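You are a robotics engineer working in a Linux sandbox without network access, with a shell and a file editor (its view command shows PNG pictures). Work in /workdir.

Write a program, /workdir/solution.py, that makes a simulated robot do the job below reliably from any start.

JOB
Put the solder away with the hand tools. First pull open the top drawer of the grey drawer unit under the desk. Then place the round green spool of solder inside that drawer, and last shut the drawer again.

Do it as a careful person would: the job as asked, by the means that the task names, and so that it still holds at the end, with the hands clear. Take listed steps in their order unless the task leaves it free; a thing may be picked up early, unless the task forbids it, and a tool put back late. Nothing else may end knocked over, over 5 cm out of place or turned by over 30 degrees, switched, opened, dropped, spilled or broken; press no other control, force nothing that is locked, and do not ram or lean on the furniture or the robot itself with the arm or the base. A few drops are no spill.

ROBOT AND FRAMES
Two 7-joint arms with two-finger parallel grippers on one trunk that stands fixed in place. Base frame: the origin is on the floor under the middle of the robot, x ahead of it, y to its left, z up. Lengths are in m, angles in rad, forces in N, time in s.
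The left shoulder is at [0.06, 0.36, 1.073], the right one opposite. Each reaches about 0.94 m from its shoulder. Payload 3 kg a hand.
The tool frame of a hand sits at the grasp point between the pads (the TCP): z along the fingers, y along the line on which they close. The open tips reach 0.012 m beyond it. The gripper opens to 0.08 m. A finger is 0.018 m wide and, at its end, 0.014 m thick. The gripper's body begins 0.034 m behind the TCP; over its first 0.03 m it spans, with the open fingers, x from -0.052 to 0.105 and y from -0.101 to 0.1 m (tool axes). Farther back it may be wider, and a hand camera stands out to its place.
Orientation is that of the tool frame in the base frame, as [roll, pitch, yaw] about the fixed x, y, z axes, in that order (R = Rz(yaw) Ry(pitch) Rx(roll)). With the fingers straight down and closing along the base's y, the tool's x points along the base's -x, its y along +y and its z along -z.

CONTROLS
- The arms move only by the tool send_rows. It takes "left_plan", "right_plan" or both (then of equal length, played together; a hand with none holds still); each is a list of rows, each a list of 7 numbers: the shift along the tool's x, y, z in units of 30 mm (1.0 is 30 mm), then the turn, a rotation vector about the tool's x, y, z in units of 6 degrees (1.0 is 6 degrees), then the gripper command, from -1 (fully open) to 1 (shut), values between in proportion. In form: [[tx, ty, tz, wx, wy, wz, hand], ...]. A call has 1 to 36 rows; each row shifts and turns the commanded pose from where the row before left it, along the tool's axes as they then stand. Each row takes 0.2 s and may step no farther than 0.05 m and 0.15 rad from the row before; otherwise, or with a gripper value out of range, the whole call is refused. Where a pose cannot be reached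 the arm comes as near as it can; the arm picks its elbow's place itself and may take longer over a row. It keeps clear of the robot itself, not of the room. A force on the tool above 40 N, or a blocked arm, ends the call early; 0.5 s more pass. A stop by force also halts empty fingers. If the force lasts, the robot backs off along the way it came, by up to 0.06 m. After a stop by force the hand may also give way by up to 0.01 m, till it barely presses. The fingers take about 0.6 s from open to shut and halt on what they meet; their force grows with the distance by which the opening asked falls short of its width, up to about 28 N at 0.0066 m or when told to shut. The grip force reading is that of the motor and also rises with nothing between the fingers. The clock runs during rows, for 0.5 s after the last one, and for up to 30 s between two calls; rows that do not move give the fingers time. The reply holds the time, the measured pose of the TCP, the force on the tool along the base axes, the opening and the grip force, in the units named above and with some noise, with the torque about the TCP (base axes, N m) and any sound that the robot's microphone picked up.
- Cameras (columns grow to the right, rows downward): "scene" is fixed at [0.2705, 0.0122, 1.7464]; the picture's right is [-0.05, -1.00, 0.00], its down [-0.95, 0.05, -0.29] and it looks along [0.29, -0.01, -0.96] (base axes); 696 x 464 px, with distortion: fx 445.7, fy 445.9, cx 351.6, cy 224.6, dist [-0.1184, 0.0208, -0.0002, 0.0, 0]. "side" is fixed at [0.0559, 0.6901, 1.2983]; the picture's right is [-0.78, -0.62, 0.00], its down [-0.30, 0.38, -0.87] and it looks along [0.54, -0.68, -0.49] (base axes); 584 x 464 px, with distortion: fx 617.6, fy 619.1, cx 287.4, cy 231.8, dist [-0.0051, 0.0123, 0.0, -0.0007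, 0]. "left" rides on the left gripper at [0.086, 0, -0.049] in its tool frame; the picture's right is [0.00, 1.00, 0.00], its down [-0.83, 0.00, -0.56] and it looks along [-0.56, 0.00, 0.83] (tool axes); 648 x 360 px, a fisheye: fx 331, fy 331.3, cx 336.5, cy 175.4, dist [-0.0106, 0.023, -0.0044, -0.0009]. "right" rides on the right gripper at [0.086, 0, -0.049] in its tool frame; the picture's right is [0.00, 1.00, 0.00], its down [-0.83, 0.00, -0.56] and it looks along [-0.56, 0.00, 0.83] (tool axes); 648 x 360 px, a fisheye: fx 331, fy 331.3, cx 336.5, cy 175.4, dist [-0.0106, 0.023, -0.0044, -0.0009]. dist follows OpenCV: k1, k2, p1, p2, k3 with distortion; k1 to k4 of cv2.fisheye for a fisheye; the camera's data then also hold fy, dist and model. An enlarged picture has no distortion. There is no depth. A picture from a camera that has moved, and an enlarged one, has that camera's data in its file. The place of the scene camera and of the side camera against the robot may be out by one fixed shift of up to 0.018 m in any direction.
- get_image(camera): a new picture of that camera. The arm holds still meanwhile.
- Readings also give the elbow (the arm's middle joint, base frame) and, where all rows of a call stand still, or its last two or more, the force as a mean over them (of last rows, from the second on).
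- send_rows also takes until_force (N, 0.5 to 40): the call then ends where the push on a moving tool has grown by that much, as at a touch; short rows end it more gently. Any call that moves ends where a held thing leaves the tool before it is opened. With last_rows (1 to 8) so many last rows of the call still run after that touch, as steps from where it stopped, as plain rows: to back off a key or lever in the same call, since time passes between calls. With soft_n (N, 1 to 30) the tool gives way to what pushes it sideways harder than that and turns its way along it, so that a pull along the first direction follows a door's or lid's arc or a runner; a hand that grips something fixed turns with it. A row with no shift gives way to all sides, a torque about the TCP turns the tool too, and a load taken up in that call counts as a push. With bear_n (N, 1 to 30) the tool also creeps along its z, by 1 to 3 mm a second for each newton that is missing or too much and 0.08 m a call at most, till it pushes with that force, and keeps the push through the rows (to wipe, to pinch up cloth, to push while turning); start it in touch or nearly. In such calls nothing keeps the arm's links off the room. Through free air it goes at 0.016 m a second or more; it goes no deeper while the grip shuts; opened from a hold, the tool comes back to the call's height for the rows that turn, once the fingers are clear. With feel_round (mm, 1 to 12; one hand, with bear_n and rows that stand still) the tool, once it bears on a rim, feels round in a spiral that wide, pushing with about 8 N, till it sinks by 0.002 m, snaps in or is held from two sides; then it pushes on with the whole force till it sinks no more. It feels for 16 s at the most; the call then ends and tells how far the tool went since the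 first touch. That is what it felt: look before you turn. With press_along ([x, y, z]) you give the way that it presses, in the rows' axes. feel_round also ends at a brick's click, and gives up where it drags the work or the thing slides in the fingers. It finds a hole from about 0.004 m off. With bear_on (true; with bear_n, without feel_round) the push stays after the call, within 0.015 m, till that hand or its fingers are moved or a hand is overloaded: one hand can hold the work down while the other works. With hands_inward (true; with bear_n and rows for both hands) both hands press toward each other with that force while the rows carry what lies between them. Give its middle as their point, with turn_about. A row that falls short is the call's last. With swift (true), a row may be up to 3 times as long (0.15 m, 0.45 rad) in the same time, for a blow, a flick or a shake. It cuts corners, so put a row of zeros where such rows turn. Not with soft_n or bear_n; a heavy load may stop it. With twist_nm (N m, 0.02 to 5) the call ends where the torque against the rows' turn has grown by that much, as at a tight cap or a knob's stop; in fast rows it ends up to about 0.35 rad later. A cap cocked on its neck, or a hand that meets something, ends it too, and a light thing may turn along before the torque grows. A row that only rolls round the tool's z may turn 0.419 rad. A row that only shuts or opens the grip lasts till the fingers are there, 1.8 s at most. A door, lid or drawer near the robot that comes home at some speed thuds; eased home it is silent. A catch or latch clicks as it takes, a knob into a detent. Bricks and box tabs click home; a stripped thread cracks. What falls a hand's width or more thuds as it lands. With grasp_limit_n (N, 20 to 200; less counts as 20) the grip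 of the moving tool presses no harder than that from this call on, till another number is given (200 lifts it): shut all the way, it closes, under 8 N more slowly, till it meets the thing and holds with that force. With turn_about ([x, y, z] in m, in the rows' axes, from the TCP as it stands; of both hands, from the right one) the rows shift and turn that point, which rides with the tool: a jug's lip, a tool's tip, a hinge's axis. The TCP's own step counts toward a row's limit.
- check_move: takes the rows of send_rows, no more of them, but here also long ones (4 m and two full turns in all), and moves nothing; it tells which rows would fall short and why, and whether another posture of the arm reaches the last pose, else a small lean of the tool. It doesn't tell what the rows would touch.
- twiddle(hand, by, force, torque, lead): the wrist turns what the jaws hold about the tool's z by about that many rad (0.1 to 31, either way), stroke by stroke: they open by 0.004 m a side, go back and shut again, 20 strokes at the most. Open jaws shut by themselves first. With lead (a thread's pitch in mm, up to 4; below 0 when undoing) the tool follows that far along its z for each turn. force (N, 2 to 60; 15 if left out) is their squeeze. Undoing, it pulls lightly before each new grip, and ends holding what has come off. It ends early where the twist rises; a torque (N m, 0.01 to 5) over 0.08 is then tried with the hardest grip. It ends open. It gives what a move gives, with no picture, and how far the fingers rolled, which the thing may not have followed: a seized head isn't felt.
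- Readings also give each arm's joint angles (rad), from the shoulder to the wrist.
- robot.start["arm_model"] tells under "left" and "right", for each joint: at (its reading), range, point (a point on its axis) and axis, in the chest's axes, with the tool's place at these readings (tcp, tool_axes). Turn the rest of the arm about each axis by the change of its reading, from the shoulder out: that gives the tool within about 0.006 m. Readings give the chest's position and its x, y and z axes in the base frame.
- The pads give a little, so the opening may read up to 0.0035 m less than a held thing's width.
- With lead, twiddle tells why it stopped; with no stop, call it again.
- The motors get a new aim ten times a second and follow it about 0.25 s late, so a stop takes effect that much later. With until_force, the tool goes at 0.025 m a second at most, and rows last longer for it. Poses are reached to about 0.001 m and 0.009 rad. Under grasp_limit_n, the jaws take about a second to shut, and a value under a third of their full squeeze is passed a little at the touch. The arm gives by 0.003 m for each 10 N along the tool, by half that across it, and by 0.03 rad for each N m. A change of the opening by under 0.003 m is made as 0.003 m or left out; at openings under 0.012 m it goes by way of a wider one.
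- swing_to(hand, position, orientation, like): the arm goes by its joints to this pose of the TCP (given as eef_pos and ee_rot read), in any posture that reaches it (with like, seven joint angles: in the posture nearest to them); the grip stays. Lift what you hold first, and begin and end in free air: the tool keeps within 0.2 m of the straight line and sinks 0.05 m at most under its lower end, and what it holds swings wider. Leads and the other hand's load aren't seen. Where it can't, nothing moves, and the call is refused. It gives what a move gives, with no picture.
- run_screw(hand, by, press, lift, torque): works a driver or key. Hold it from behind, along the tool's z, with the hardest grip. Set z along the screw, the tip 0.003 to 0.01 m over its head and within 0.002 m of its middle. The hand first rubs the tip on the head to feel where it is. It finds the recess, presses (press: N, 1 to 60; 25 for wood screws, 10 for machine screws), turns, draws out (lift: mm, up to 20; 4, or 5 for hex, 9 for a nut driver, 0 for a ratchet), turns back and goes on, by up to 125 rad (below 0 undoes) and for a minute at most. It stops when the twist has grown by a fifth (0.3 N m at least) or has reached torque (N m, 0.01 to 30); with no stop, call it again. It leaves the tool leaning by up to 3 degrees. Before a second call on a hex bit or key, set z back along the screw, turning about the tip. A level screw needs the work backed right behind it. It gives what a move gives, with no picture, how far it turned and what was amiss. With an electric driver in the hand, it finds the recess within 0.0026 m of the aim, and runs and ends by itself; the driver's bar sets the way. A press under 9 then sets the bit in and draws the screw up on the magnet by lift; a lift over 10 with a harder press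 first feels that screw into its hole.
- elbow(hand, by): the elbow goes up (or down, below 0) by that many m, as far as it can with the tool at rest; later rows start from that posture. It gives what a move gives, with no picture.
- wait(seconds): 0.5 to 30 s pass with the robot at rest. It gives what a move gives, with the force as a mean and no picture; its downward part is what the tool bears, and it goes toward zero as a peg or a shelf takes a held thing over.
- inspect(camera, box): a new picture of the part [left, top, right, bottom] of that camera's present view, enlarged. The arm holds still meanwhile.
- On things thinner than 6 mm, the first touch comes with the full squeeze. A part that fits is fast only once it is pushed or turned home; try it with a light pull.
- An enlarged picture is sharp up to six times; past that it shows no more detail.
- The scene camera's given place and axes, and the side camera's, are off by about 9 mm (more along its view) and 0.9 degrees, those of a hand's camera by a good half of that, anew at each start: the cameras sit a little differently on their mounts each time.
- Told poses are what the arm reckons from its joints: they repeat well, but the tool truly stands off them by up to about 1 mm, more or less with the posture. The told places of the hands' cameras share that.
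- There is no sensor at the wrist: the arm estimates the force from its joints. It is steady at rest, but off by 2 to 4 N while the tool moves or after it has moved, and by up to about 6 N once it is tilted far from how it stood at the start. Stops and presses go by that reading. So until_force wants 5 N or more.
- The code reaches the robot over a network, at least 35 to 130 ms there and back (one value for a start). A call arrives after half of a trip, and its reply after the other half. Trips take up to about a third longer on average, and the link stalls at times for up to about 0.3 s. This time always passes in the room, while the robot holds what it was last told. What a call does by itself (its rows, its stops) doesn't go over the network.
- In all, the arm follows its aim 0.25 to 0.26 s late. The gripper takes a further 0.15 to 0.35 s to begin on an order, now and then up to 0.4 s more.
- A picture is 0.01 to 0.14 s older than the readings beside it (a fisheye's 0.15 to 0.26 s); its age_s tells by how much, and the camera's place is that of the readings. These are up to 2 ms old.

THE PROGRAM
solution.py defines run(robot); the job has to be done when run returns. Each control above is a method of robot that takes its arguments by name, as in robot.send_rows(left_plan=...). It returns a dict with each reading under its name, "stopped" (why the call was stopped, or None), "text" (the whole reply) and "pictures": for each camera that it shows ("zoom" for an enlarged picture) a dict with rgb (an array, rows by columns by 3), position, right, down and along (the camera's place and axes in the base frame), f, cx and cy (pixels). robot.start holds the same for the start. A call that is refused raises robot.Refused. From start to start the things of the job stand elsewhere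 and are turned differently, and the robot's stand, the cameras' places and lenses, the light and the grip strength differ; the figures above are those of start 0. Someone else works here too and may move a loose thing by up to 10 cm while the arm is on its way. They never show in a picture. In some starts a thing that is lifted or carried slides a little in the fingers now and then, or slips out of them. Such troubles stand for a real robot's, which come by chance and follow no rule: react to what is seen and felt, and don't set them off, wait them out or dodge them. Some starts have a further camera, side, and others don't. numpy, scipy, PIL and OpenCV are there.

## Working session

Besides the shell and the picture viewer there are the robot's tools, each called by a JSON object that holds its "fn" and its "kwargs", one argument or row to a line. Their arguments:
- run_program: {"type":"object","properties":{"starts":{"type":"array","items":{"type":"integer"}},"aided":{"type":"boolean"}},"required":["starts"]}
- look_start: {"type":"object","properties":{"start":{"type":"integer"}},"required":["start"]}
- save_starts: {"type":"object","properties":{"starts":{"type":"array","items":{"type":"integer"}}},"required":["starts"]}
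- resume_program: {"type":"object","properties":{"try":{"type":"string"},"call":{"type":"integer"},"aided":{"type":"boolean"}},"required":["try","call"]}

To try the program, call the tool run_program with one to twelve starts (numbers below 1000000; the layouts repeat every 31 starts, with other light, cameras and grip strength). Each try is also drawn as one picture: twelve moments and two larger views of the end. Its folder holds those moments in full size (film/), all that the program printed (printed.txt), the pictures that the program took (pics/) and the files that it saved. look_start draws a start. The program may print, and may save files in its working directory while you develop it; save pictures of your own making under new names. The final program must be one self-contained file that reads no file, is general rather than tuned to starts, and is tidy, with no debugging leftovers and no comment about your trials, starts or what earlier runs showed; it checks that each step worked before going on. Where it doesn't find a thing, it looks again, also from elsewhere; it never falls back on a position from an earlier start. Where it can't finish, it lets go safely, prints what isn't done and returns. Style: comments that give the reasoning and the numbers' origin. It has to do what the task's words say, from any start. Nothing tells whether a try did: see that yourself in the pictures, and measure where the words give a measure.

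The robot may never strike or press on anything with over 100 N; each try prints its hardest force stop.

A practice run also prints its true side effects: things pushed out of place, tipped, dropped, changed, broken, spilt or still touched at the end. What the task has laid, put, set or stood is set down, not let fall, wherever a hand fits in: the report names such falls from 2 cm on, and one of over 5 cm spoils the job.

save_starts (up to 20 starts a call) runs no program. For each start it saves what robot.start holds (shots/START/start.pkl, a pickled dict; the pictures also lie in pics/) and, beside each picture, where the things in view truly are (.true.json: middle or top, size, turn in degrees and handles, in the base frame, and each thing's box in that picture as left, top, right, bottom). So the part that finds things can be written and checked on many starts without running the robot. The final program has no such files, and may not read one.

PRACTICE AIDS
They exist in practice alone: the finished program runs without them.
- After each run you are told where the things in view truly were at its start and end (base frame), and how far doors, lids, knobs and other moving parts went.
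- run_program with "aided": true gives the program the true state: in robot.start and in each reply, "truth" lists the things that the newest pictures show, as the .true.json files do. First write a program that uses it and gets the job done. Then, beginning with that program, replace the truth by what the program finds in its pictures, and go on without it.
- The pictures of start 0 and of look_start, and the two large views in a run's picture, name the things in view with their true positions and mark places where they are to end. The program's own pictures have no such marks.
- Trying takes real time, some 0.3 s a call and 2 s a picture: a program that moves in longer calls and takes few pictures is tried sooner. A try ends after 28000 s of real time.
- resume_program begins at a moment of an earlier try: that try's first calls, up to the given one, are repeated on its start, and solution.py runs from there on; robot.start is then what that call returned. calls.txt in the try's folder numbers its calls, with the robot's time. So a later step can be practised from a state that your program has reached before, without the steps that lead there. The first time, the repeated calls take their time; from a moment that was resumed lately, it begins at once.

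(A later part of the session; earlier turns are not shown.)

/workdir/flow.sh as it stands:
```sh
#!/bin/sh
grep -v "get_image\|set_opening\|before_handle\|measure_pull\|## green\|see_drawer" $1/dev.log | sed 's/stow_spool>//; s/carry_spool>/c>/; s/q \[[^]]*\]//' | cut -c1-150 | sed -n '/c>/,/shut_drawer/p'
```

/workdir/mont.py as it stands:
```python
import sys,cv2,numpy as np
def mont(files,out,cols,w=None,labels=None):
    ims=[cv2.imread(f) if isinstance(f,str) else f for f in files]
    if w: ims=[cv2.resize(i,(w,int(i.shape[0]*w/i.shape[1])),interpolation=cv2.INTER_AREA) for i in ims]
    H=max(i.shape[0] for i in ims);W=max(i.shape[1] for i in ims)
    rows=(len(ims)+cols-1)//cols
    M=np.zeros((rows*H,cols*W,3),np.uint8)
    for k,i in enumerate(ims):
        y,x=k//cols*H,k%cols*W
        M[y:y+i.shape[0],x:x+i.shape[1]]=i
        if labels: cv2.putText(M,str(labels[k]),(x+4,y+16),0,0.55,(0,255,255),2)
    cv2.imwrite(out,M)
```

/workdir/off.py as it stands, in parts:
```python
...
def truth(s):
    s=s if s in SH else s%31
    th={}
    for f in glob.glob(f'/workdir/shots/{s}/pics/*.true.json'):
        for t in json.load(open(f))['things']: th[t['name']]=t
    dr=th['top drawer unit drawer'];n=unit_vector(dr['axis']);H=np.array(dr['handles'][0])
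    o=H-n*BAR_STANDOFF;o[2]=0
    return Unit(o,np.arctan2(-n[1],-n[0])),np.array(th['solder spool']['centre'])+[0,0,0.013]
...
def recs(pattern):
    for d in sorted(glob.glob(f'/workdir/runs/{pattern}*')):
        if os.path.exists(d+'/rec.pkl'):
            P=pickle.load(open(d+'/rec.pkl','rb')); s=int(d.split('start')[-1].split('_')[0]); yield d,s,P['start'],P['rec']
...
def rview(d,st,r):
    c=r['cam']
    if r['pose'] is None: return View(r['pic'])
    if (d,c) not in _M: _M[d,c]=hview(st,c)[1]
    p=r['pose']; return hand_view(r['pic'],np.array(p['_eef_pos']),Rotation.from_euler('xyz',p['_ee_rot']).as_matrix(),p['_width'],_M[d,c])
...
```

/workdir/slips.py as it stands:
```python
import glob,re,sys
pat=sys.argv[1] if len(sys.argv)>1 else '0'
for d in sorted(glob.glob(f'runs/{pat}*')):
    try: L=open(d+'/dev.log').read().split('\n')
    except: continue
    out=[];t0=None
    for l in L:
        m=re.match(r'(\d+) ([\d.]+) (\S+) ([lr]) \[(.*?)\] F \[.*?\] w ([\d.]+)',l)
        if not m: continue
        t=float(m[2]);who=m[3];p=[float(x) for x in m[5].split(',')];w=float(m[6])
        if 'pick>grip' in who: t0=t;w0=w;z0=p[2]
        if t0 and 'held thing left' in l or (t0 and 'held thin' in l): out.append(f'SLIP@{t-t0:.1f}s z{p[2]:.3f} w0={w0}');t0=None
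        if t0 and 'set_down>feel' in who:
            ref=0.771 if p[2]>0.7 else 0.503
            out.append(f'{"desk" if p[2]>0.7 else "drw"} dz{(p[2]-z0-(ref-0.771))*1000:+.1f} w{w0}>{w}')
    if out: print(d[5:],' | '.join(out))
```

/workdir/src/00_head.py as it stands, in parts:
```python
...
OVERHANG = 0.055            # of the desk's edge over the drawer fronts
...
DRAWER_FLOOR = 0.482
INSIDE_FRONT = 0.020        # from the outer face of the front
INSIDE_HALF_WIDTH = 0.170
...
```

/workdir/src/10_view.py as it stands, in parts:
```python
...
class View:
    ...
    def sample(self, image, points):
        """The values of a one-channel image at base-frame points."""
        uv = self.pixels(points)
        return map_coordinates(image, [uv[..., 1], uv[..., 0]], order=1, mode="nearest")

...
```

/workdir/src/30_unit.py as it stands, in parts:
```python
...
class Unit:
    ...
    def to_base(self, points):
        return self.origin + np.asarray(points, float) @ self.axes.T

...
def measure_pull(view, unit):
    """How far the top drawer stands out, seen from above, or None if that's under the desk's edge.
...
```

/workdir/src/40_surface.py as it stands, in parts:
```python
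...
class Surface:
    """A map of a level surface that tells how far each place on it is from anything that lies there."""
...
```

{"fn": "run_program", "kwargs": {
  "starts": [130,131,132,133,134,135,136,137,138,139,140,155]
}}

```text
start 130: the program ran to its end; ended at 166 s after 71 calls; force stops 0; side effects: none; picture: runs/015_start130/film.png
truly, at the start (base frame, m): top drawer unit drawer middle [0.855, 0.02, 0.523], slid to 0.0 (shut 0.0, open 0.415); solder spool middle [0.78, -0.217, 0.763], turned -41.0 degrees; flight pack middle [0.986, 0.185, 0.768], turned 94.0 degrees; blue pack minus lead middle [0.971, 0.274, 0.761]; blue pack plus lead middle [0.978, 0.275, 0.761]; blue pack plug middle [0.955, 0.332, 0.754], turned 24.0 degrees; flight pack middle [0.96, -0.035, 0.768], turned -76.0 degrees
truly, at the end (base frame, m): top drawer unit drawer middle [0.855, 0.02, 0.523], slid to -0.0 (shut 0.0, open 0.415); solder spool middle [0.866, -0.029, 0.495], turned -63.0 degrees
truly, parts that move: top drawer unit drawer slides from 0 (shut) to 415 (open) mm: 0 at the start, 0 to 370.9 on the way, -0 at the end; second drawer unit drawer slides from 0 (shut) to 415 (open) mm: 0 at the start, 0 to 0 on the way, 0 at the end; third drawer unit drawer slides from 0 (shut) to 415 (open) mm: 0 at the start, 0 to 0 on the way, 0 at the end
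Done: the spool is in the top drawer, and the drawer is shut.

start 131: the program ran to its end; ended at 195 s after 87 calls; force stops 0; side effects: none; picture: runs/015_start131/film.png
truly, at the start (base frame, m): top drawer unit drawer middle [0.905, -0.03, 0.523], slid to 0.0 (shut 0.0, open 0.415); solder spool middle [0.82, -0.076, 0.763], turned -134.0 degrees
truly, at the end (base frame, m): top drawer unit drawer middle [0.905, -0.03, 0.523], slid to -0.0 (shut 0.0, open 0.415); solder spool middle [0.919, -0.082, 0.495], turned -161.0 degrees
truly, parts that move: top drawer unit drawer slides from 0 (shut) to 415 (open) mm: 0 at the start, 0 to 373.2 on the way, -0 at the end; second drawer unit drawer slides from 0 (shut) to 415 (open) mm: 0 at the start, 0 to 0 on the way, 0 at the end; third drawer unit drawer slides from 0 (shut) to 415 (open) mm: 0 at the start, 0 to 0 on the way, 0 at the end
Done: the spool is in the top drawer, and the drawer is shut.

start 132: the program ran to its end; ended at 252 s after 111 calls; force stops 0; side effects: none; picture: runs/015_start132/film.png
truly, at the start (base frame, m): top drawer unit drawer middle [0.955, -0.08, 0.523], slid to 0.0 (shut 0.0, open 0.415); solder spool middle [0.949, -0.326, 0.763], turned -110.0 degrees
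truly, at the end (base frame, m): top drawer unit drawer middle [0.955, -0.08, 0.523], slid to -0.0 (shut 0.0, open 0.415); solder spool middle [0.964, -0.138, 0.495], turned -113.0 degrees
truly, parts that move: top drawer unit drawer slides from 0 (shut) to 415 (open) mm: 0 at the start, 0 to 372.6 on the way, -0 at the end; second drawer unit drawer slides from 0 (shut) to 415 (open) mm: 0 at the start, 0 to 0 on the way, 0 at the end; third drawer unit drawer slides from 0 (shut) to 415 (open) mm: 0 at the start, 0 to 0 on the way, 0 at the end; thrust stand throttle turns from 0 (shut) to 180 (open) degrees: 0 at the start, 0 to 0 on the way, 0 at the end
Done: the spool is in the top drawer, and the drawer is shut.

start 133: the program ran to its end; ended at 159 s after 69 calls; force stops 0; side effects: none; picture: runs/015_start133/film.png
truly, at the start (base frame, m): top drawer unit drawer middle [0.905, -0.08, 0.523], slid to 0.0 (shut 0.0, open 0.415); solder spool middle [0.769, -0.089, 0.763], turned 52.0 degrees; blue pack minus lead middle [1.021, 0.173, 0.761]; blue pack plug middle [1.005, 0.232, 0.754], turned 24.0 degrees; blue pack plus lead middle [1.028, 0.175, 0.761]; flight pack middle [1.036, 0.085, 0.768], turned 94.0 degrees; orange pack plus lead middle [1.008, 0.334, 0.761]
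truly, at the end (base frame, m): top drawer unit drawer middle [0.905, -0.08, 0.523], slid to -0.0 (shut 0.0, open 0.415); solder spool middle [0.914, -0.123, 0.495], turned 8.0 degrees
truly, parts that move: top drawer unit drawer slides from 0 (shut) to 415 (open) mm: 0 at the start, 0 to 371.4 on the way, -0 at the end; second drawer unit drawer slides from 0 (shut) to 415 (open) mm: 0 at the start, 0 to 0 on the way, 0 at the end; third drawer unit drawer slides from 0 (shut) to 415 (open) mm: 0 at the start, 0 to 0 on the way, 0 at the end
Done: the spool is in the top drawer, and the drawer is shut.

start 134: the program ran to its end; ended at 163 s after 71 calls; force stops 0; side effects: none; picture: runs/015_start134/film.png
truly, at the start (base frame, m): top drawer unit drawer middle [0.69, -0.661, 0.523], slid to 0.0 (shut 0.0, open 0.415); solder spool middle [0.448, -0.708, 0.763], turned 123.0 degrees
truly, at the end (base frame, m): top drawer unit drawer middle [0.69, -0.661, 0.523], slid to -0.0 (shut 0.0, open 0.415); solder spool middle [0.663, -0.709, 0.495], turned 113.0 degrees
truly, parts that move: top drawer unit drawer slides from 0 (shut) to 415 (open) mm: 0 at the start, 0 to 372.1 on the way, -0 at the end; second drawer unit drawer slides from 0 (shut) to 415 (open) mm: 0 at the start, 0 to 0 on the way, 0 at the end; third drawer unit drawer slides from 0 (shut) to 415 (open) mm: 0 at the start, 0 to 0 on the way, 0 at the end
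Done: the spool is in the top drawer, and the drawer is shut.

start 135: the program ran to its end; ended at 183 s after 83 calls; force stops 0; side effects: none; picture: runs/015_start135/film.png
truly, at the start (base frame, m): top drawer unit drawer middle [0.905, -0.03, 0.523], slid to 0.0 (shut 0.0, open 0.415); solder spool middle [0.733, -0.291, 0.763], turned 4.0 degrees; blue pack plug middle [1.005, 0.282, 0.754], turned 24.0 degrees; blue pack minus lead middle [1.021, 0.224, 0.761]
truly, at the end (base frame, m): top drawer unit drawer middle [0.905, -0.03, 0.523], slid to -0.0 (shut 0.0, open 0.415); solder spool middle [0.915, -0.084, 0.495], turned -17.0 degrees
truly, parts that move: top drawer unit drawer slides from 0 (shut) to 415 (open) mm: 0 at the start, 0 to 372.4 on the way, -0 at the end; second drawer unit drawer slides from 0 (shut) to 415 (open) mm: 0 at the start, 0 to 0 on the way, 0 at the end; third drawer unit drawer slides from 0 (shut) to 415 (open) mm: 0 at the start, 0 to 0 on the way, 0 at the end
Done: the spool is in the top drawer, and the drawer is shut.

start 136: the program ran to its end; ended at 230 s after 96 calls; force stops 0; side effects: none; picture: runs/015_start136/film.png
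truly, at the start (base frame, m): top drawer unit drawer middle [0.661, 0.548, 0.523], slid to 0.0 (shut 0.0, open 0.415); solder spool middle [0.807, 0.334, 0.763], turned -22.0 degrees; blue pack minus lead middle [0.564, 0.809, 0.761]; flight pack middle [0.637, 0.757, 0.768], turned 139.0 degrees; blue pack plus lead middle [0.568, 0.816, 0.761]; blue pack plug middle [0.511, 0.839, 0.754], turned 69.0 degrees; flight pack middle [0.774, 0.583, 0.768], turned -31.0 degrees; orange pack plus lead middle [0.441, 0.913, 0.761]; orange pack plug middle [0.5, 0.901, 0.754], turned -94.0 degrees; orange pack minus lead middle [0.445, 0.92, 0.761]
truly, at the end (base frame, m): top drawer unit drawer middle [0.661, 0.548, 0.523], slid to -0.0 (shut 0.0, open 0.415); solder spool middle [0.709, 0.517, 0.495], turned 6.0 degrees
truly, parts that move: top drawer unit drawer slides from 0 (shut) to 415 (open) mm: 0 at the start, 0 to 372.3 on the way, -0 at the end; second drawer unit drawer slides from 0 (shut) to 415 (open) mm: 0 at the start, 0 to 0 on the way, 0 at the end; third drawer unit drawer slides from 0 (shut) to 415 (open) mm: 0 at the start, 0 to 0 on the way, 0 at the end; thrust stand throttle turns from 0 (shut) to 180 (open) degrees: 0 at the start, 0 to 0 on the way, 0 at the end
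Done: the spool is in the top drawer, and the drawer is shut.

start 137: the program ran to its end; ended at 158 s after 69 calls; force stops 0; side effects: none; picture: runs/015_start137/film.png
truly, at the start (base frame, m): top drawer unit drawer middle [0.855, -0.08, 0.523], slid to 0.0 (shut 0.0, open 0.415); solder spool middle [0.743, -0.128, 0.763], turned -62.0 degrees
truly, at the end (base frame, m): top drawer unit drawer middle [0.855, -0.08, 0.523], slid to -0.0 (shut 0.0, open 0.415); solder spool middle [0.868, -0.131, 0.495], turned -90.0 degrees
truly, parts that move: top drawer unit drawer slides from 0 (shut) to 415 (open) mm: 0 at the start, 0 to 372.5 on the way, -0 at the end; second drawer unit drawer slides from 0 (shut) to 415 (open) mm: 0 at the start, 0 to 0 on the way, 0 at the end; third drawer unit drawer slides from 0 (shut) to 415 (open) mm: 0 at the start, 0 to 0 on the way, 0 at the end
Done: the spool is in the top drawer, and the drawer is shut.

start 138: the program ran to its end; ended at 192 s after 85 calls; force stops 0; side effects: none; picture: runs/015_start138/film.png
truly, at the start (base frame, m): top drawer unit drawer middle [0.905, -0.03, 0.523], slid to 0.0 (shut 0.0, open 0.415); solder spool middle [0.841, -0.22, 0.763], turned -78.0 degrees
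truly, at the end (base frame, m): top drawer unit drawer middle [0.905, -0.03, 0.523], slid to -0.0 (shut 0.0, open 0.415); solder spool middle [0.917, -0.085, 0.495], turned -97.0 degrees
truly, parts that move: top drawer unit drawer slides from 0 (shut) to 415 (open) mm: 0 at the start, 0 to 371.3 on the way, -0 at the end; second drawer unit drawer slides from 0 (shut) to 415 (open) mm: 0 at the start, 0 to 0 on the way, 0 at the end; third drawer unit drawer slides from 0 (shut) to 415 (open) mm: 0 at the start, 0 to 0 on the way, 0 at the end; thrust stand throttle turns from 0 (shut) to 180 (open) degrees: 0 at the start, 0 to 0 on the way, 0 at the end
Done: the spool is in the top drawer, and the drawer is shut.

start 139: the program ran to its end; ended at 162 s after 70 calls; force stops 0; side effects: none; picture: runs/015_start139/film.png
truly, at the start (base frame, m): top drawer unit drawer middle [0.855, -0.03, 0.523], slid to 0.0 (shut 0.0, open 0.415); solder spool middle [0.842, -0.319, 0.763], turned 18.0 degrees
truly, at the end (base frame, m): top drawer unit drawer middle [0.855, -0.03, 0.523], slid to -0.0 (shut 0.0, open 0.415); solder spool middle [0.868, -0.081, 0.495], turned 2.0 degrees
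truly, parts that move: top drawer unit drawer slides from 0 (shut) to 415 (open) mm: 0 at the start, 0 to 370.9 on the way, -0 at the end; second drawer unit drawer slides from 0 (shut) to 415 (open) mm: 0 at the start, 0 to 0 on the way, 0 at the end; third drawer unit drawer slides from 0 (shut) to 415 (open) mm: 0 at the start, 0 to 0 on the way, 0 at the end; thrust stand throttle turns from 0 (shut) to 180 (open) degrees: 0 at the start, 0 to 0 on the way, 0 at the end
Done: the spool is in the top drawer, and the drawer is shut.

start 140: the program ran to its end; ended at 156 s after 69 calls; force stops 0; side effects: none; picture: runs/015_start140/film.png
truly, at the start (base frame, m): top drawer unit drawer middle [0.855, -0.08, 0.523], slid to 0.0 (shut 0.0, open 0.415); solder spool middle [0.718, -0.107, 0.763], turned -168.0 degrees
truly, at the end (base frame, m): top drawer unit drawer middle [0.855, -0.08, 0.523], slid to -0.0 (shut 0.0, open 0.415); solder spool middle [0.869, -0.132, 0.495], turned 161.0 degrees
truly, parts that move: top drawer unit drawer slides from 0 (shut) to 415 (open) mm: 0 at the start, 0 to 369.3 on the way, -0 at the end; second drawer unit drawer slides from 0 (shut) to 415 (open) mm: 0 at the start, 0 to 0 on the way, 0 at the end; third drawer unit drawer slides from 0 (shut) to 415 (open) mm: 0 at the start, 0 to 0 on the way, 0 at the end
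Done: the spool is in the top drawer, and the drawer is shut.

start 155: the program ran to its end; ended at 203 s after 87 calls; force stops 1, the hardest at 40 N; side effects: none; picture: runs/015_start155/film.png
truly, at the start (base frame, m): top drawer unit drawer middle [0.905, -0.03, 0.523], slid to 0.0 (shut 0.0, open 0.415); solder spool middle [0.822, 0.005, 0.763], turned -99.0 degrees
truly, at the end (base frame, m): top drawer unit drawer middle [0.905, -0.03, 0.523], slid to -0.0 (shut 0.0, open 0.415); solder spool middle [0.915, -0.084, 0.495], turned -84.0 degrees
truly, parts that move: top drawer unit drawer slides from 0 (shut) to 415 (open) mm: 0 at the start, 0 to 372.4 on the way, -0 at the end; second drawer unit drawer slides from 0 (shut) to 415 (open) mm: 0 at the start, 0 to 0 on the way, 0 at the end; third drawer unit drawer slides from 0 (shut) to 415 (open) mm: 0 at the start, 0 to 0 on the way, 0 at the end
Done: the spool is in the top drawer, and the drawer is shut.
```

```bash
cd /workdir; python3 slips.py 015; grep -H "40 N\|!!\|None\|out of reach" runs/015_*/dev.log | cut -c1-200 | sed 's/runs.015_//; s/dev.log//'; ./flow.sh runs/015_start132 | grep -v "locate_spool"; ./flow.sh runs/015_start133 | grep -v "locate_spool"
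```

```text
015_start130 drw dz+0.8 w0.051>0.051
015_start131 desk dz+0.0 w0.0507>0.0507 | drw dz+0.3 w0.0507>0.0507
015_start132 desk dz+0.3 w0.0512>0.0512 | desk dz+0.4 w0.0512>0.0512 | drw dz+0.6 w0.0508>0.0507
015_start133 drw dz+2.2 w0.051>0.0505
015_start134 drw dz+0.7 w0.0508>0.0507
015_start135 SLIP@3.4s z0.796 w0=0.0508 | drw dz+0.6 w0.0508>0.0508
015_start136 desk dz+0.3 w0.0509>0.0509 | drw dz+0.4 w0.0506>0.0506
015_start137 drw dz+0.3 w0.0505>0.0505
015_start138 desk dz+0.0 w0.051>0.051 | drw dz+0.3 w0.051>0.051
015_start139 drw dz+0.7 w0.051>0.0507
015_start140 drw dz+0.6 w0.051>0.051
015_start155 desk dz+0.1 w0.0513>0.0513 | drw dz+0.5 w0.0513>0.051
start135/:  !! Dropped the right hand lost its hold
start136/:  ## find_spool None
start155/:80 185.7 shut_drawer>push_handle>feel r [0.7025, -0.0343, 0.5537] F [1.5, -2.0, 0.0] w 0.0 q [0.5, 1.46, 0.01, 1.18, -2.57, 0.6, -1.8] stopped in row 11 (right hand): the for
  ## find_spool [ 0.9453 -0.3275  0.776 ]
  ## plan_set_down ('right', array([ 0.5925, -0.1341,  0.503 ]))
  ## plan_stopover [ 0.8316 -0.3121  0.776 ]
31 82.1 c>fetch>pick>travel>glide r [0.86, -0.3309, 0.8574] F [-0.6, -1.0, 0.2] w 0.08   
  ## find_spool [ 0.9493 -0.3247  0.776 ]
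33 84.0 c>fetch>pick>glide r [0.9169, -0.3262, 0.803] F [0.2, -3.5, -0.4] w 0.08   
  ## find_spool [ 0.9489 -0.3257  0.776 ]
35 87.6 c>fetch>pick>feel r [0.95, -0.3252, 0.77] F [0.4, -2.9, -0.2] w 0.08   
37 90.6 c>fetch>pick>shift>glide r [0.9498, -0.3247, 0.7957] F [1.7, -1.2, -1.9] w 0.0512   
38 92.6 c>fetch>glide r [0.8312, -0.3122, 0.7943] F [3.1, -3.6, -1.0] w 0.0512   
39 94.9 c>fetch>set_down>feel r [0.8315, -0.3117, 0.7704] F [1.2, -1.7, 0.2] w 0.0512  stopped in row 9 (right hand): the force on the tool changed by
41 97.6 c>fetch>set_down>shift>glide r [0.7998, -0.3141, 0.8018] F [1.3, -1.4, -0.7] w 0.0621   
  ## find_spool [ 0.8285 -0.3128  0.776 ]
  ## plan_set_down ('right', array([ 0.5925, -0.1341,  0.503 ]))
49 115.0 c>pick>travel>glide r [0.829, -0.3126, 0.8917] F [1.1, -2.5, 0.4] w 0.08   
  ## find_spool [ 0.8326 -0.3126  0.776 ]
51 117.0 c>pick>glide r [0.8321, -0.313, 0.8146] F [-1.9, -0.6, 1.5] w 0.08   
  ## find_spool [ 0.8879 -0.3026  0.776 ]
  ## find_spool [ 0.9045 -0.2996  0.776 ]
  ## plan_set_down ('right', array([ 0.5956, -0.1282,  0.503 ]))
  ## plan_stopover [ 0.822  -0.2899  0.776 ]
57 134.5 c>fetch>pick>travel>glide r [0.853, -0.3036, 0.8801] F [-0.1, 0.1, 0.1] w 0.08   
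  ## find_spool [ 0.9059 -0.2976  0.776 ]
59 136.4 c>fetch>pick>glide r [0.8867, -0.2987, 0.8121] F [-1.7, -2.3, 0.5] w 0.08   
  ## find_spool [ 0.9058 -0.2978  0.776 ]
61 139.9 c>fetch>pick>feel r [0.9071, -0.298, 0.7704] F [0.3, -0.8, 0.1] w 0.08   
63 143.1 c>fetch>pick>shift>glide r [0.9065, -0.299, 0.7957] F [-0.6, -1.3, -0.1] w 0.0512   
64 144.9 c>fetch>glide r [0.8224, -0.2893, 0.7951] F [0.8, -3.6, -1.8] w 0.0512   
65 147.3 c>fetch>set_down>feel r [0.8225, -0.2888, 0.7709] F [1.1, -3.1, 0.1] w 0.0512  stopped in row 9 (right hand): the force on the tool changed b
67 149.9 c>fetch>set_down>shift>glide r [0.8026, -0.2915, 0.8113] F [1.0, -2.7, -0.8] w 0.0621   
  ## find_spool [ 0.8191 -0.2898  0.776 ]
  ## plan_set_down ('right', array([ 0.5905, -0.1361,  0.503 ]))
73 165.0 c>pick>travel>glide r [0.819, -0.2903, 0.8909] F [-0.7, -1.3, -0.5] w 0.08   
  ## find_spool [ 0.822  -0.2899  0.776 ]
75 166.9 c>pick>glide r [0.8219, -0.2899, 0.8163] F [-0.2, -1.8, 0.2] w 0.08   
  ## find_spool [ 0.8216 -0.2889  0.776 ]
77 170.4 c>pick>feel r [0.822, -0.2894, 0.7705] F [-1.3, -2.7, -0.1] w 0.08   
79 173.7 c>pick>shift>glide r [0.8214, -0.2887, 0.7945] F [0.8, -0.7, -0.9] w 0.0507   
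80 180.7 c>glide r [0.5909, -0.1373, 0.6035] F [-0.5, -2.1, -2.1] w 0.0507   
81 186.8 c>set_down>feel r [0.5914, -0.1366, 0.5032] F [-2.3, -1.9, -1.0] w 0.0507  stopped in row 28 (right hand): the force on the tool changed by a
83 189.5 c>set_down>shift>glide r [0.5911, -0.1369, 0.5482] F [-1.8, -0.8, -2.3] w 0.0617   
88 200.0 shut_drawer>slide_drawer>travel>glide r [0.41, -0.0752, 0.6446] F [-1.0, -1.0, 2.6] w 0.0   
  ## find_spool [ 0.7684 -0.0919  0.776 ]
  ## plan_set_down ('right', array([ 0.5422, -0.1234,  0.503 ]))
31 73.3 c>pick>travel>glide r [0.7681, -0.0913, 0.8915] F [-0.9, 0.5, -0.4] w 0.0797   
  ## find_spool [ 0.7699 -0.0904  0.776 ]
33 75.2 c>pick>glide r [0.7698, -0.0906, 0.8161] F [0.0, 2.3, 0.7] w 0.0797   
  ## find_spool [ 0.7696 -0.0895  0.776 ]
35 78.7 c>pick>feel r [0.7695, -0.0893, 0.7703] F [-0.6, 0.4, 1.5] w 0.0797   
37 81.7 c>pick>shift>glide r [0.7692, -0.0894, 0.795] F [-0.9, 0.9, -1.9] w 0.051   
38 88.4 c>glide r [0.5425, -0.1237, 0.6042] F [0.6, 2.2, 0.0] w 0.0505   
39 94.5 c>set_down>feel r [0.5425, -0.124, 0.5047] F [-0.1, 1.7, 2.0] w 0.0505  stopped in row 28 (right hand): the force on the tool changed by as mu
41 97.2 c>set_down>shift>glide r [0.5423, -0.1238, 0.5496] F [-1.5, 1.2, -0.3] w 0.0616   
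46 107.6 shut_drawer>slide_drawer>travel>glide r [0.3614, -0.0759, 0.6444] F [0.0, -0.2, 0.5] w 0.0   
```

View /workdir/runs/015_start133/film.png

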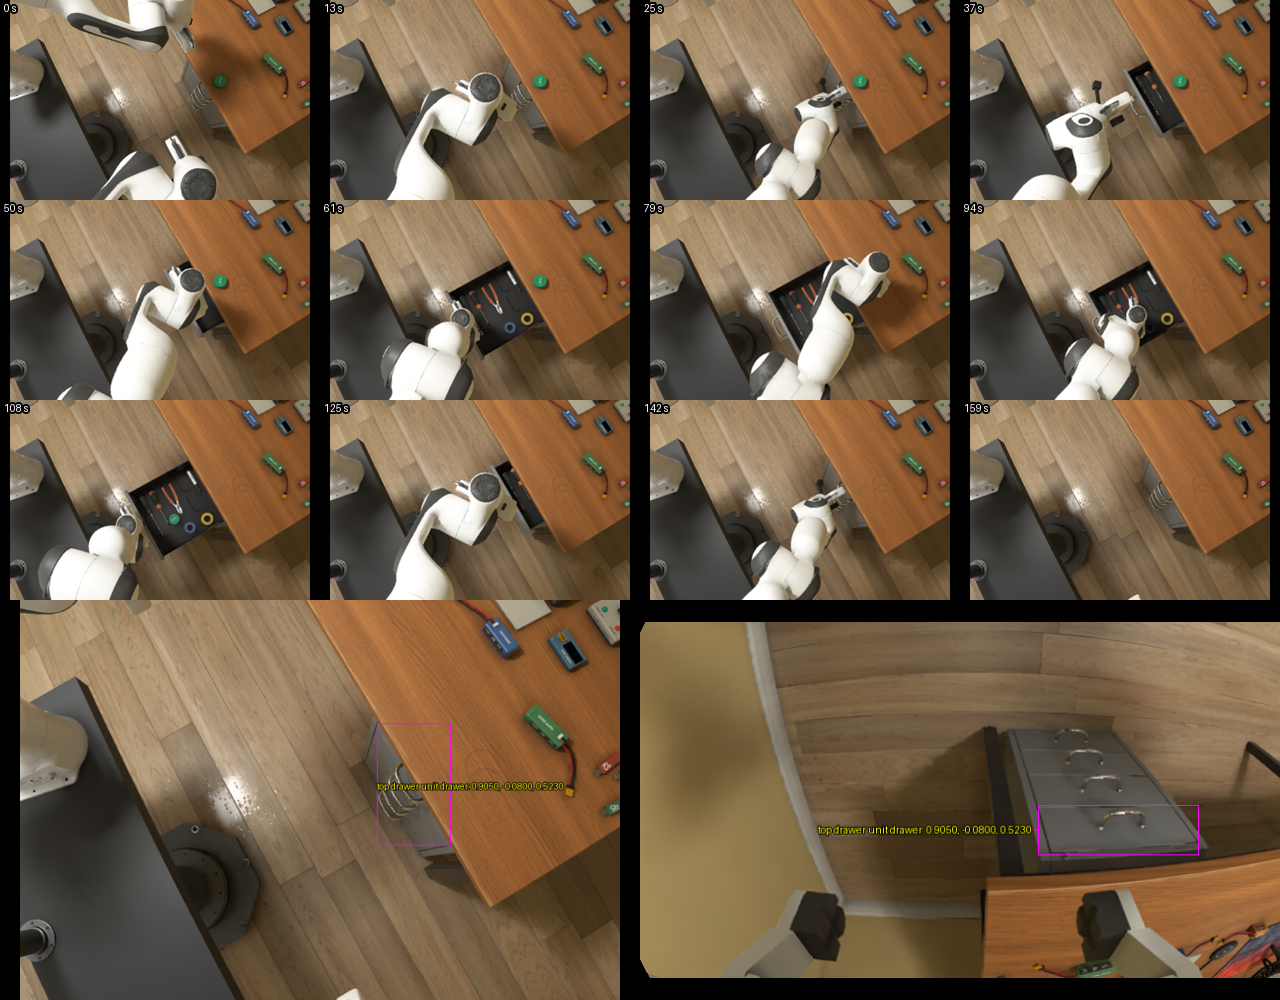

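```bash
cd /workdir && ./flow.sh runs/015_start136 | grep -B6 -A3 None; cat > t16.py <<'E'
from off import *
import sys
class R_: pass
ims=[]
for d,s,st,R in [x for p in sys.argv[1:] for x in recs(p)]:
    U,_=truth(s)
    rb=R_();rb.start=st
    # drawer views: before the first locate_spool and first of shut_drawer
    k=[i for i,r in enumerate(R) if 'locate_spool' in r['who']]
    k2=[i for i,r in enumerate(R) if r['who'].startswith('stow_spool>see_drawer')]
    if not k or not k2: continue
    v=rview(d,st,R[k[-1]-1]); v2=rview(d,st,R[k2[-1]])
    pull=measure_pull(v,U)
    if pull is None: continue
    S=Surface(v,U,(INSIDE_FRONT-pull,-INSIDE_HALF_WIDTH),(-OVERHANG,INSIDE_HALF_WIDTH),DRAWER_FLOOR+0.004,3.0)
    sh=S.distance.shape
    top=np.stack([v2.sample(v2.rgb[...,c],U.to_base(S.places)).reshape(sh) for c in (2,1,0)],-1)
    top=(255*(top/255)**0.6).astype(np.uint8)
    a=np.stack([v.sample(v.rgb[...,c],U.to_base(S.places)).reshape(sh) for c in (2,1,0)],-1)
    a=(255*(a/255)**0.6).astype(np.uint8);a[S.distance==0]=(0,0,200);a[S.distance>0.026]=(0,160,0);a[S.distance>0.036]=(0,255,0)
    im=np.hstack([a,top]); cv2.putText(im,str(s),(2,12),0,0.45,(255,255,255),1); ims.append(cv2.resize(im,(340,150)))
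mont(ims,'v/a.png',4,340)
E
python3 t16.py 014 015
```

```text
29 72.2 c>locate_spool>look_from>travel>glide l [0.5668, 0.381, 0.9504] F [0.4, -0.4, 0.3] w 0.0797   
  ## find_spool [0.8094 0.3319 0.776 ]
  ## plan_set_down ('left', array([0.4443, 0.2529, 0.503 ]))
31 75.7 c>pick>travel>glide l [0.8091, 0.3311, 0.8915] F [-0.3, 0.1, 0.2] w 0.0797   
  ## find_spool [0.8074 0.3329 0.776 ]
33 77.7 c>pick>glide l [0.8082, 0.333, 0.8165] F [0.4, -0.6, -0.6] w 0.0797   
  ## find_spool None
37 85.7 c>locate_spool>look_from>travel>glide l [0.5661, 0.381, 0.9502] F [-0.7, -0.9, 0.2] w 0.0797   
  ## find_spool [0.8752 0.3984 0.776 ]
  ## plan_set_down ('left', array([0.4436, 0.2522, 0.503 ]))
```

View /workdir/v/a.png

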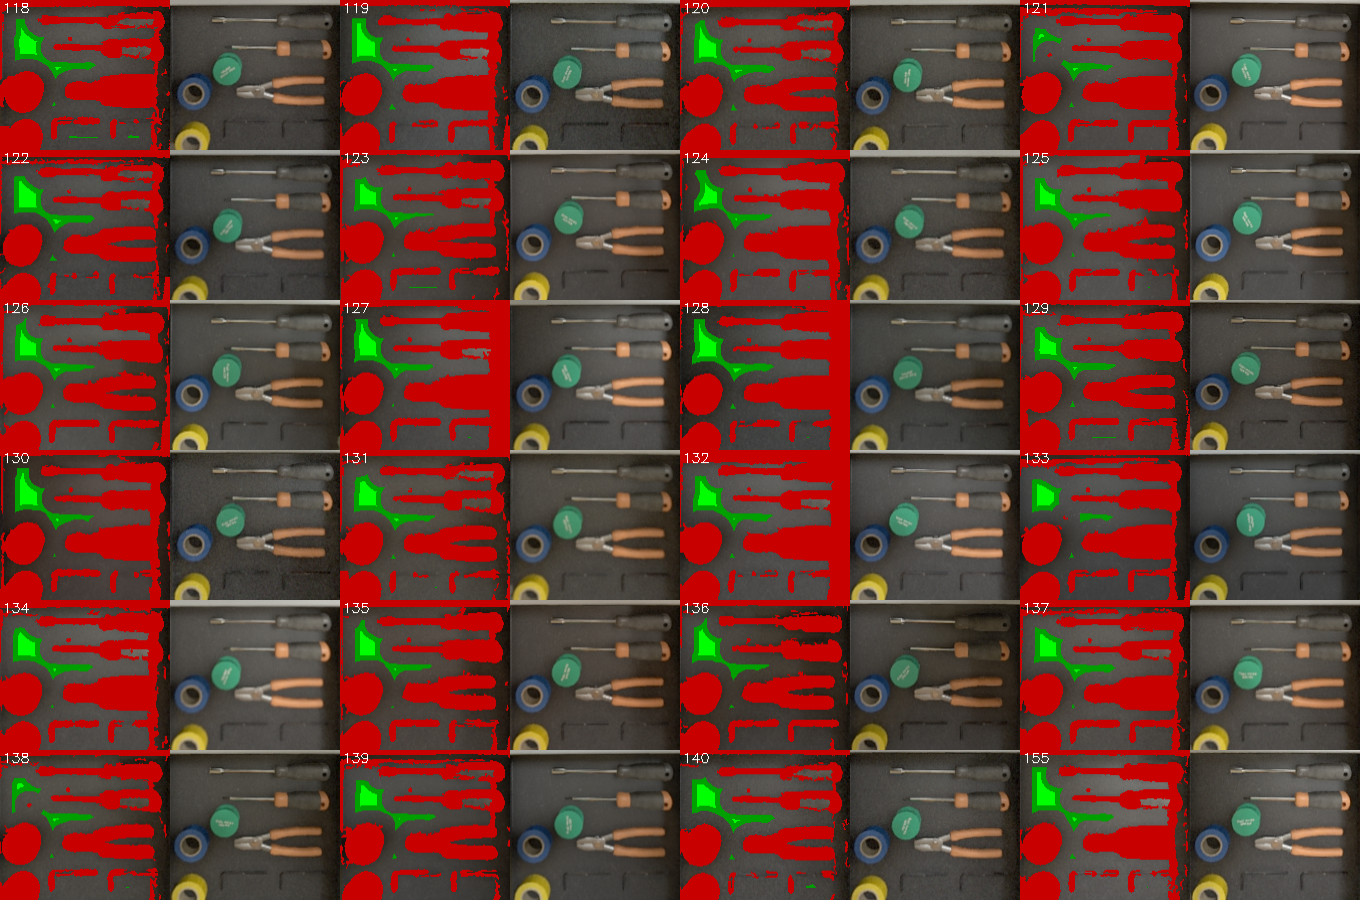

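```bash
cd /workdir && wc -l src/*.py && cat src/00_head.py src/10_view.py src/20_spool.py
```

```text
   84 src/00_head.py
  107 src/10_view.py
   69 src/20_spool.py
  125 src/30_unit.py
   32 src/40_surface.py
  257 src/50_arm.py
  122 src/60_plan.py
  346 src/70_job.py
 1142 total
"""Put the solder spool away in the top drawer of the grey unit under the desk.

The steps: find the unit, pull the drawer open, set the spool down on a free
patch of its floor, and shut the drawer. Every place is found in pictures; the
constants below are only sizes of the robot, the furniture and the spool.

Lengths are in m and angles in rad. The "unit frame" has its origin on the
floor under the middle of the shut drawer fronts, x into the unit, y to the
left of someone who faces it, and z up.
"""
import itertools
from contextlib import contextmanager, suppress

import cv2
import numpy as np
from scipy.ndimage import distance_transform_edt, label, map_coordinates
from scipy.optimize import minimize
from scipy.spatial.transform import Rotation

# The desk and the drawer unit, triangulated with the hand cameras.
DESK_TOP = 0.750
DESK_UNDERSIDE = 0.725
OVERHANG = 0.055            # of the desk's edge over the drawer fronts
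UNIT_HALF_WIDTH = 0.210
FRONT_HALF_WIDTH = 0.187    # to the dark gap on either side of a drawer front
TOP_GAP = 0.619             # height of the gap over the top drawer
FRONT_TOP = 0.614           # height of that drawer's front
DRAWER_PITCH = 0.150
FRONT_THICKNESS = 0.016
BAR_HEIGHT = 0.546          # axis of the top handle's bar
BAR_STANDOFF = 0.040
BAR_THICKNESS = 0.012
DRAWER_FLOOR = 0.482
INSIDE_FRONT = 0.020        # from the outer face of the front
INSIDE_HALF_WIDTH = 0.170

# The spool lies on one of its two green flanges.
SPOOL_RADIUS = 0.026
SPOOL_HEIGHT = 0.026
FLANGE = 0.002

UP = np.array([0.0, 0.0, 1.0])


class Unfinished(Exception):
    """A step could not be brought about or confirmed."""


class Blocked(Unfinished):
    """A hand didn't get where it was sent."""


class Dropped(Unfinished):
    """The thing in a hand has left it."""


def unit_vector(v):
    return np.asarray(v, float) / np.linalg.norm(v, axis=-1, keepdims=True)


def heading(yaw):
    return np.array([np.cos(yaw), np.sin(yaw), 0.0])


def grid(*axes):
    """All combinations of the values on the axes, one to a row."""
    return np.stack(np.meshgrid(*axes, indexing="ij"), -1).reshape(-1, len(axes))


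def span(reach, step):
    """Values from -reach to reach, zero among them."""
    count = int(round(reach / step))
    return np.arange(-count, count + 1) * step


def climb(score, guess, steps):
    """The local maximum of score near guess; steps scale its parameters."""
    steps = np.asarray(steps, float)
    simplex = np.vstack([np.zeros(len(steps)), np.eye(len(steps))])
    found = minimize(lambda u: -score(guess + u * steps), simplex[0], method="Nelder-Mead",
                     options={"initial_simplex": simplex, "xatol": 0.02, "fatol": 1e-4})
    return guess + found.x * steps


# ---------------------------------------------------------------- pictures

def blur(image, sigma):
    return cv2.GaussianBlur(image.astype(np.float32), (0, 0), sigma)


class View:
    """A picture together with the model of the camera that took it."""

    def __init__(self, picture):
        self.rgb = picture["rgb"].astype(np.float32)
        self.eye = np.array(picture["position"], float)
        self.axes = np.array([picture["right"], picture["down"], picture["along"]], float)
        self.focal = np.array([picture["f"], picture.get("fy", picture["f"])])
        self.centre = np.array([picture["cx"], picture["cy"]])
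        self.dist = np.array(picture.get("dist", np.zeros(5)), float)
        self.fisheye = picture.get("model") == "fisheye"
        self.pivot = self.eye    # the point whose place in the picture is surest
        self.clear = np.ones(self.rgb.shape[:2], np.float32)    # 0 where the fingers hide the room

    def pixels(self, points):
        """Where base-frame points show; far outside the picture if they are behind the lens."""
        v = (np.asarray(points, float) - self.eye) @ self.axes.T
        k = self.dist
        if self.fisheye:
            off = np.hypot(v[..., 0], v[..., 1]) + 1e-12
            angle = np.arctan2(off, v[..., 2])
            a2 = angle ** 2
            scale = angle * (1 + a2 * (k[0] + a2 * (k[1] + a2 * (k[2] + a2 * k[3])))) / off
            ahead = angle < 1.3
        else:
            # The tangential terms are left out: they come to a fraction of a pixel.
            depth = np.maximum(v[..., 2], 1e-6)
            r2 = (v[..., 0] ** 2 + v[..., 1] ** 2) / depth ** 2
            scale = (1 + r2 * (k[0] + r2 * (k[1] + r2 * k[4]))) / depth
            ahead = r2 < 1.7    # the polynomial folds back beyond the picture's corners
        return np.where(ahead[..., None], v[..., :2] * scale[..., None] * self.focal + self.centre, -1e3)

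    def sample(self, image, points):
        """The values of a one-channel image at base-frame points."""
        uv = self.pixels(points)
        return map_coordinates(image, [uv[..., 1], uv[..., 0]], order=1, mode="nearest")

    def shows(self, points):
        uv = self.pixels(points)
        return map_coordinates(self.clear, [uv[..., 1], uv[..., 0]], order=0, mode="constant") > 0

    def mask_box(self, corners):
        """Marks the outline of a convex body, given by its corners, as hiding the room."""
        hull = cv2.convexHull(np.round(self.pixels(corners)).astype(np.int32))
        cv2.fillConvexPoly(self.clear, hull, 0.0)

    def brightness(self, sigma):
        """On a log scale, so that differences don't depend on the exposure."""
        return np.log(blur(self.rgb.mean(2), sigma) + 8)

    def log_ratio(self, first, second, sigma):
        """Of two colour channels; a colour cast only adds a constant to it."""
        smooth = blur(self.rgb, sigma) + 8
        return np.log(smooth[..., first] / smooth[..., second])


def find_mount(view, tcp, axes, opening):
    """The hand camera's true place in the tool frame, or None if the fingers aren't recognised.

    The told place can be off by over a centimetre, which is more than half a
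    pad's width. The black pads on the white fingers have known places in the
    tool frame, so the camera is shifted till its picture has them there.
    """
    face, thickness, root, tip = 0.009, 0.0088, -0.0055, 0.0089    # a pad, measured in enlarged pictures
    points, outward = [], []
    for side, share in itertools.product((-1, 1), np.linspace(0.1, 0.9, 8)):
        back = side * (opening / 2 + thickness)
        points += [[face, back, root + share * (tip - root)], [face - 2 * face * share, back, root],
                   [face, back - side * thickness * share * 0.8, tip]]
        outward += [[0, side, 0], [0, 0, -1], [0, 0, 1]]
    points, outward = np.array(points), np.array(outward)

    def contrast(shifts, image, reach):
        """Brighter outside the pad than inside; zero where the picture has ended."""
        outside, inside = (tcp + (points + s * reach * outward - shifts[..., None, :]) @ axes.T for s in (1, -1))
        return (view.sample(image, outside) - view.sample(image, inside)) * view.shows(outside)

    shifts = grid(*[span(0.021, 0.0015)] * 3)
    # The root makes a border that fits all along count for more than a few strong spots.
    rough = np.sqrt(np.clip(contrast(shifts, view.brightness(1.8), 0.0015), 0, 0.9)).mean(1)
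    sharp = blur(view.rgb.mean(2), 1.2)
    shift = climb(lambda s: np.sqrt(np.maximum(contrast(s, sharp, 0.0004), 0) + 1).mean(),
                  shifts[rough.argmax()], [0.001] * 3)
    if np.percentile(contrast(shift, view.brightness(1.0), 0.0012), 40) < 0.25:
        return None
    return axes.T @ (view.eye - tcp) + shift


def hand_view(picture, tcp, axes, opening, mount):
    """A hand camera's picture with its place corrected and the fingers masked."""
    view = View(picture)
    if mount is not None:
        view.eye, view.pivot = tcp + axes @ mount, tcp
    for side in (-1, 1):
        pad = grid([-0.011, 0.011], side * (opening / 2 + np.array([-0.002, 0.017])), [-0.008, 0.014])
        root = grid([-0.012, 0.012], side * (opening / 2 + np.array([0.004, 0.032])), [-0.030])
        view.mask_box(tcp + pad @ axes.T)
        view.mask_box(tcp + np.vstack([pad[::2], root]) @ axes.T)
    return view


# ---------------------------------------------------------------- finding the spool

def circle(count):
    angles = np.arange(count) * 2 * np.pi / count
    return np.stack([np.cos(angles), np.sin(angles), np.zeros(count)], -1)


def greenness(view):
    """From 0 to 1. The flanges have over twice as much green as red, and little blue;
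    wood, grey steel and the drawer's lining have none of either excess."""
    smooth = blur(view.rgb, 0.7)
    red, green, blue = smooth[..., 0], smooth[..., 1], smooth[..., 2]
    over_red = np.log((green + 12) / (red + 12))
    over_blue = np.log((green + 12) / (blue + 12))
    return np.clip((over_red - 0.2) / 0.3, 0, 1) * np.clip((over_blue + 0.05) / 0.15, 0, 1)


def roundness(view, green, tops):
    """How well a green disc of the spool's size is seen with its middle at each of tops, up to 1.

    The rim has to be green all round (the middle bears a label), and just
    outside it nothing may be green, except toward the camera, where the lower
    flange shows. Green boxes and small green things both fail this.
    """
    ring = circle(24)
    tops = tops[..., None, :]
    rim, around = tops + ring * (SPOOL_RADIUS - 0.005), tops + ring * (SPOOL_RADIUS + 0.006)
    # Where the ray to a point outside the rim comes down on the surface under the spool:
    landing = around + (around - view.eye) * SPOOL_HEIGHT / (view.eye[2] - around[..., 2:])
    beside = np.linalg.norm((landing - tops)[..., :2], axis=-1) > SPOOL_RADIUS + 0.005
    rim_seen, around_seen = view.shows(rim), view.shows(around) & beside
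    filled = (view.sample(green, rim) * rim_seen).sum(-1) / np.maximum(rim_seen.sum(-1), 16)
    spilt = (view.sample(green, around) * around_seen).sum(-1) / np.maximum(around_seen.sum(-1), 1)
    return filled - spilt


def fit_spool(view, top):
    """The middle of the upper flange, refined on its outline with the height kept."""
    ring = circle(72)
    # On the near side the outline is the flange's lower edge.
    near = (ring @ (view.eye - top) > SPOOL_RADIUS)[:, None] * UP * FLANGE / 2
    image = blur(view.rgb[..., 1] - view.rgb[..., 0], 1.0)
    reach = max(0.0008, np.linalg.norm(top - view.eye) / view.focal[0])    # about a pixel
    seen = view.shows(top + ring * SPOOL_RADIUS)

    def outline(xy):
        middle = np.append(xy, top[2]) - near
        step = (view.sample(image, middle + ring * (SPOOL_RADIUS - reach))
                - view.sample(image, middle + ring * (SPOOL_RADIUS + reach)))
        return (np.sqrt(np.maximum(step, 0) + 1) * seen).mean()

    starts = top[:2] + grid(*[span(0.006, 0.0015)] * 2)
    return np.append(climb(outline, max(starts, key=outline), [0.001] * 2), top[2])


def find_spool(view, places):
    """The middle of the spool's top, sought at the places (a grid of 4 mm), or None."""
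    green = greenness(view)
    # Only places with some green on their rim are worth the full test.
    places = places[view.sample(green, places[:, None] + circle(4) * 0.02).sum(1) > 1.5]
    if not len(places):
        return None
    scores = roundness(view, green, places)
    if scores.max() < 0.7:
        return None
    top = fit_spool(view, places[scores.argmax()])
    return top if roundness(view, green, top) > 0.75 else None
```

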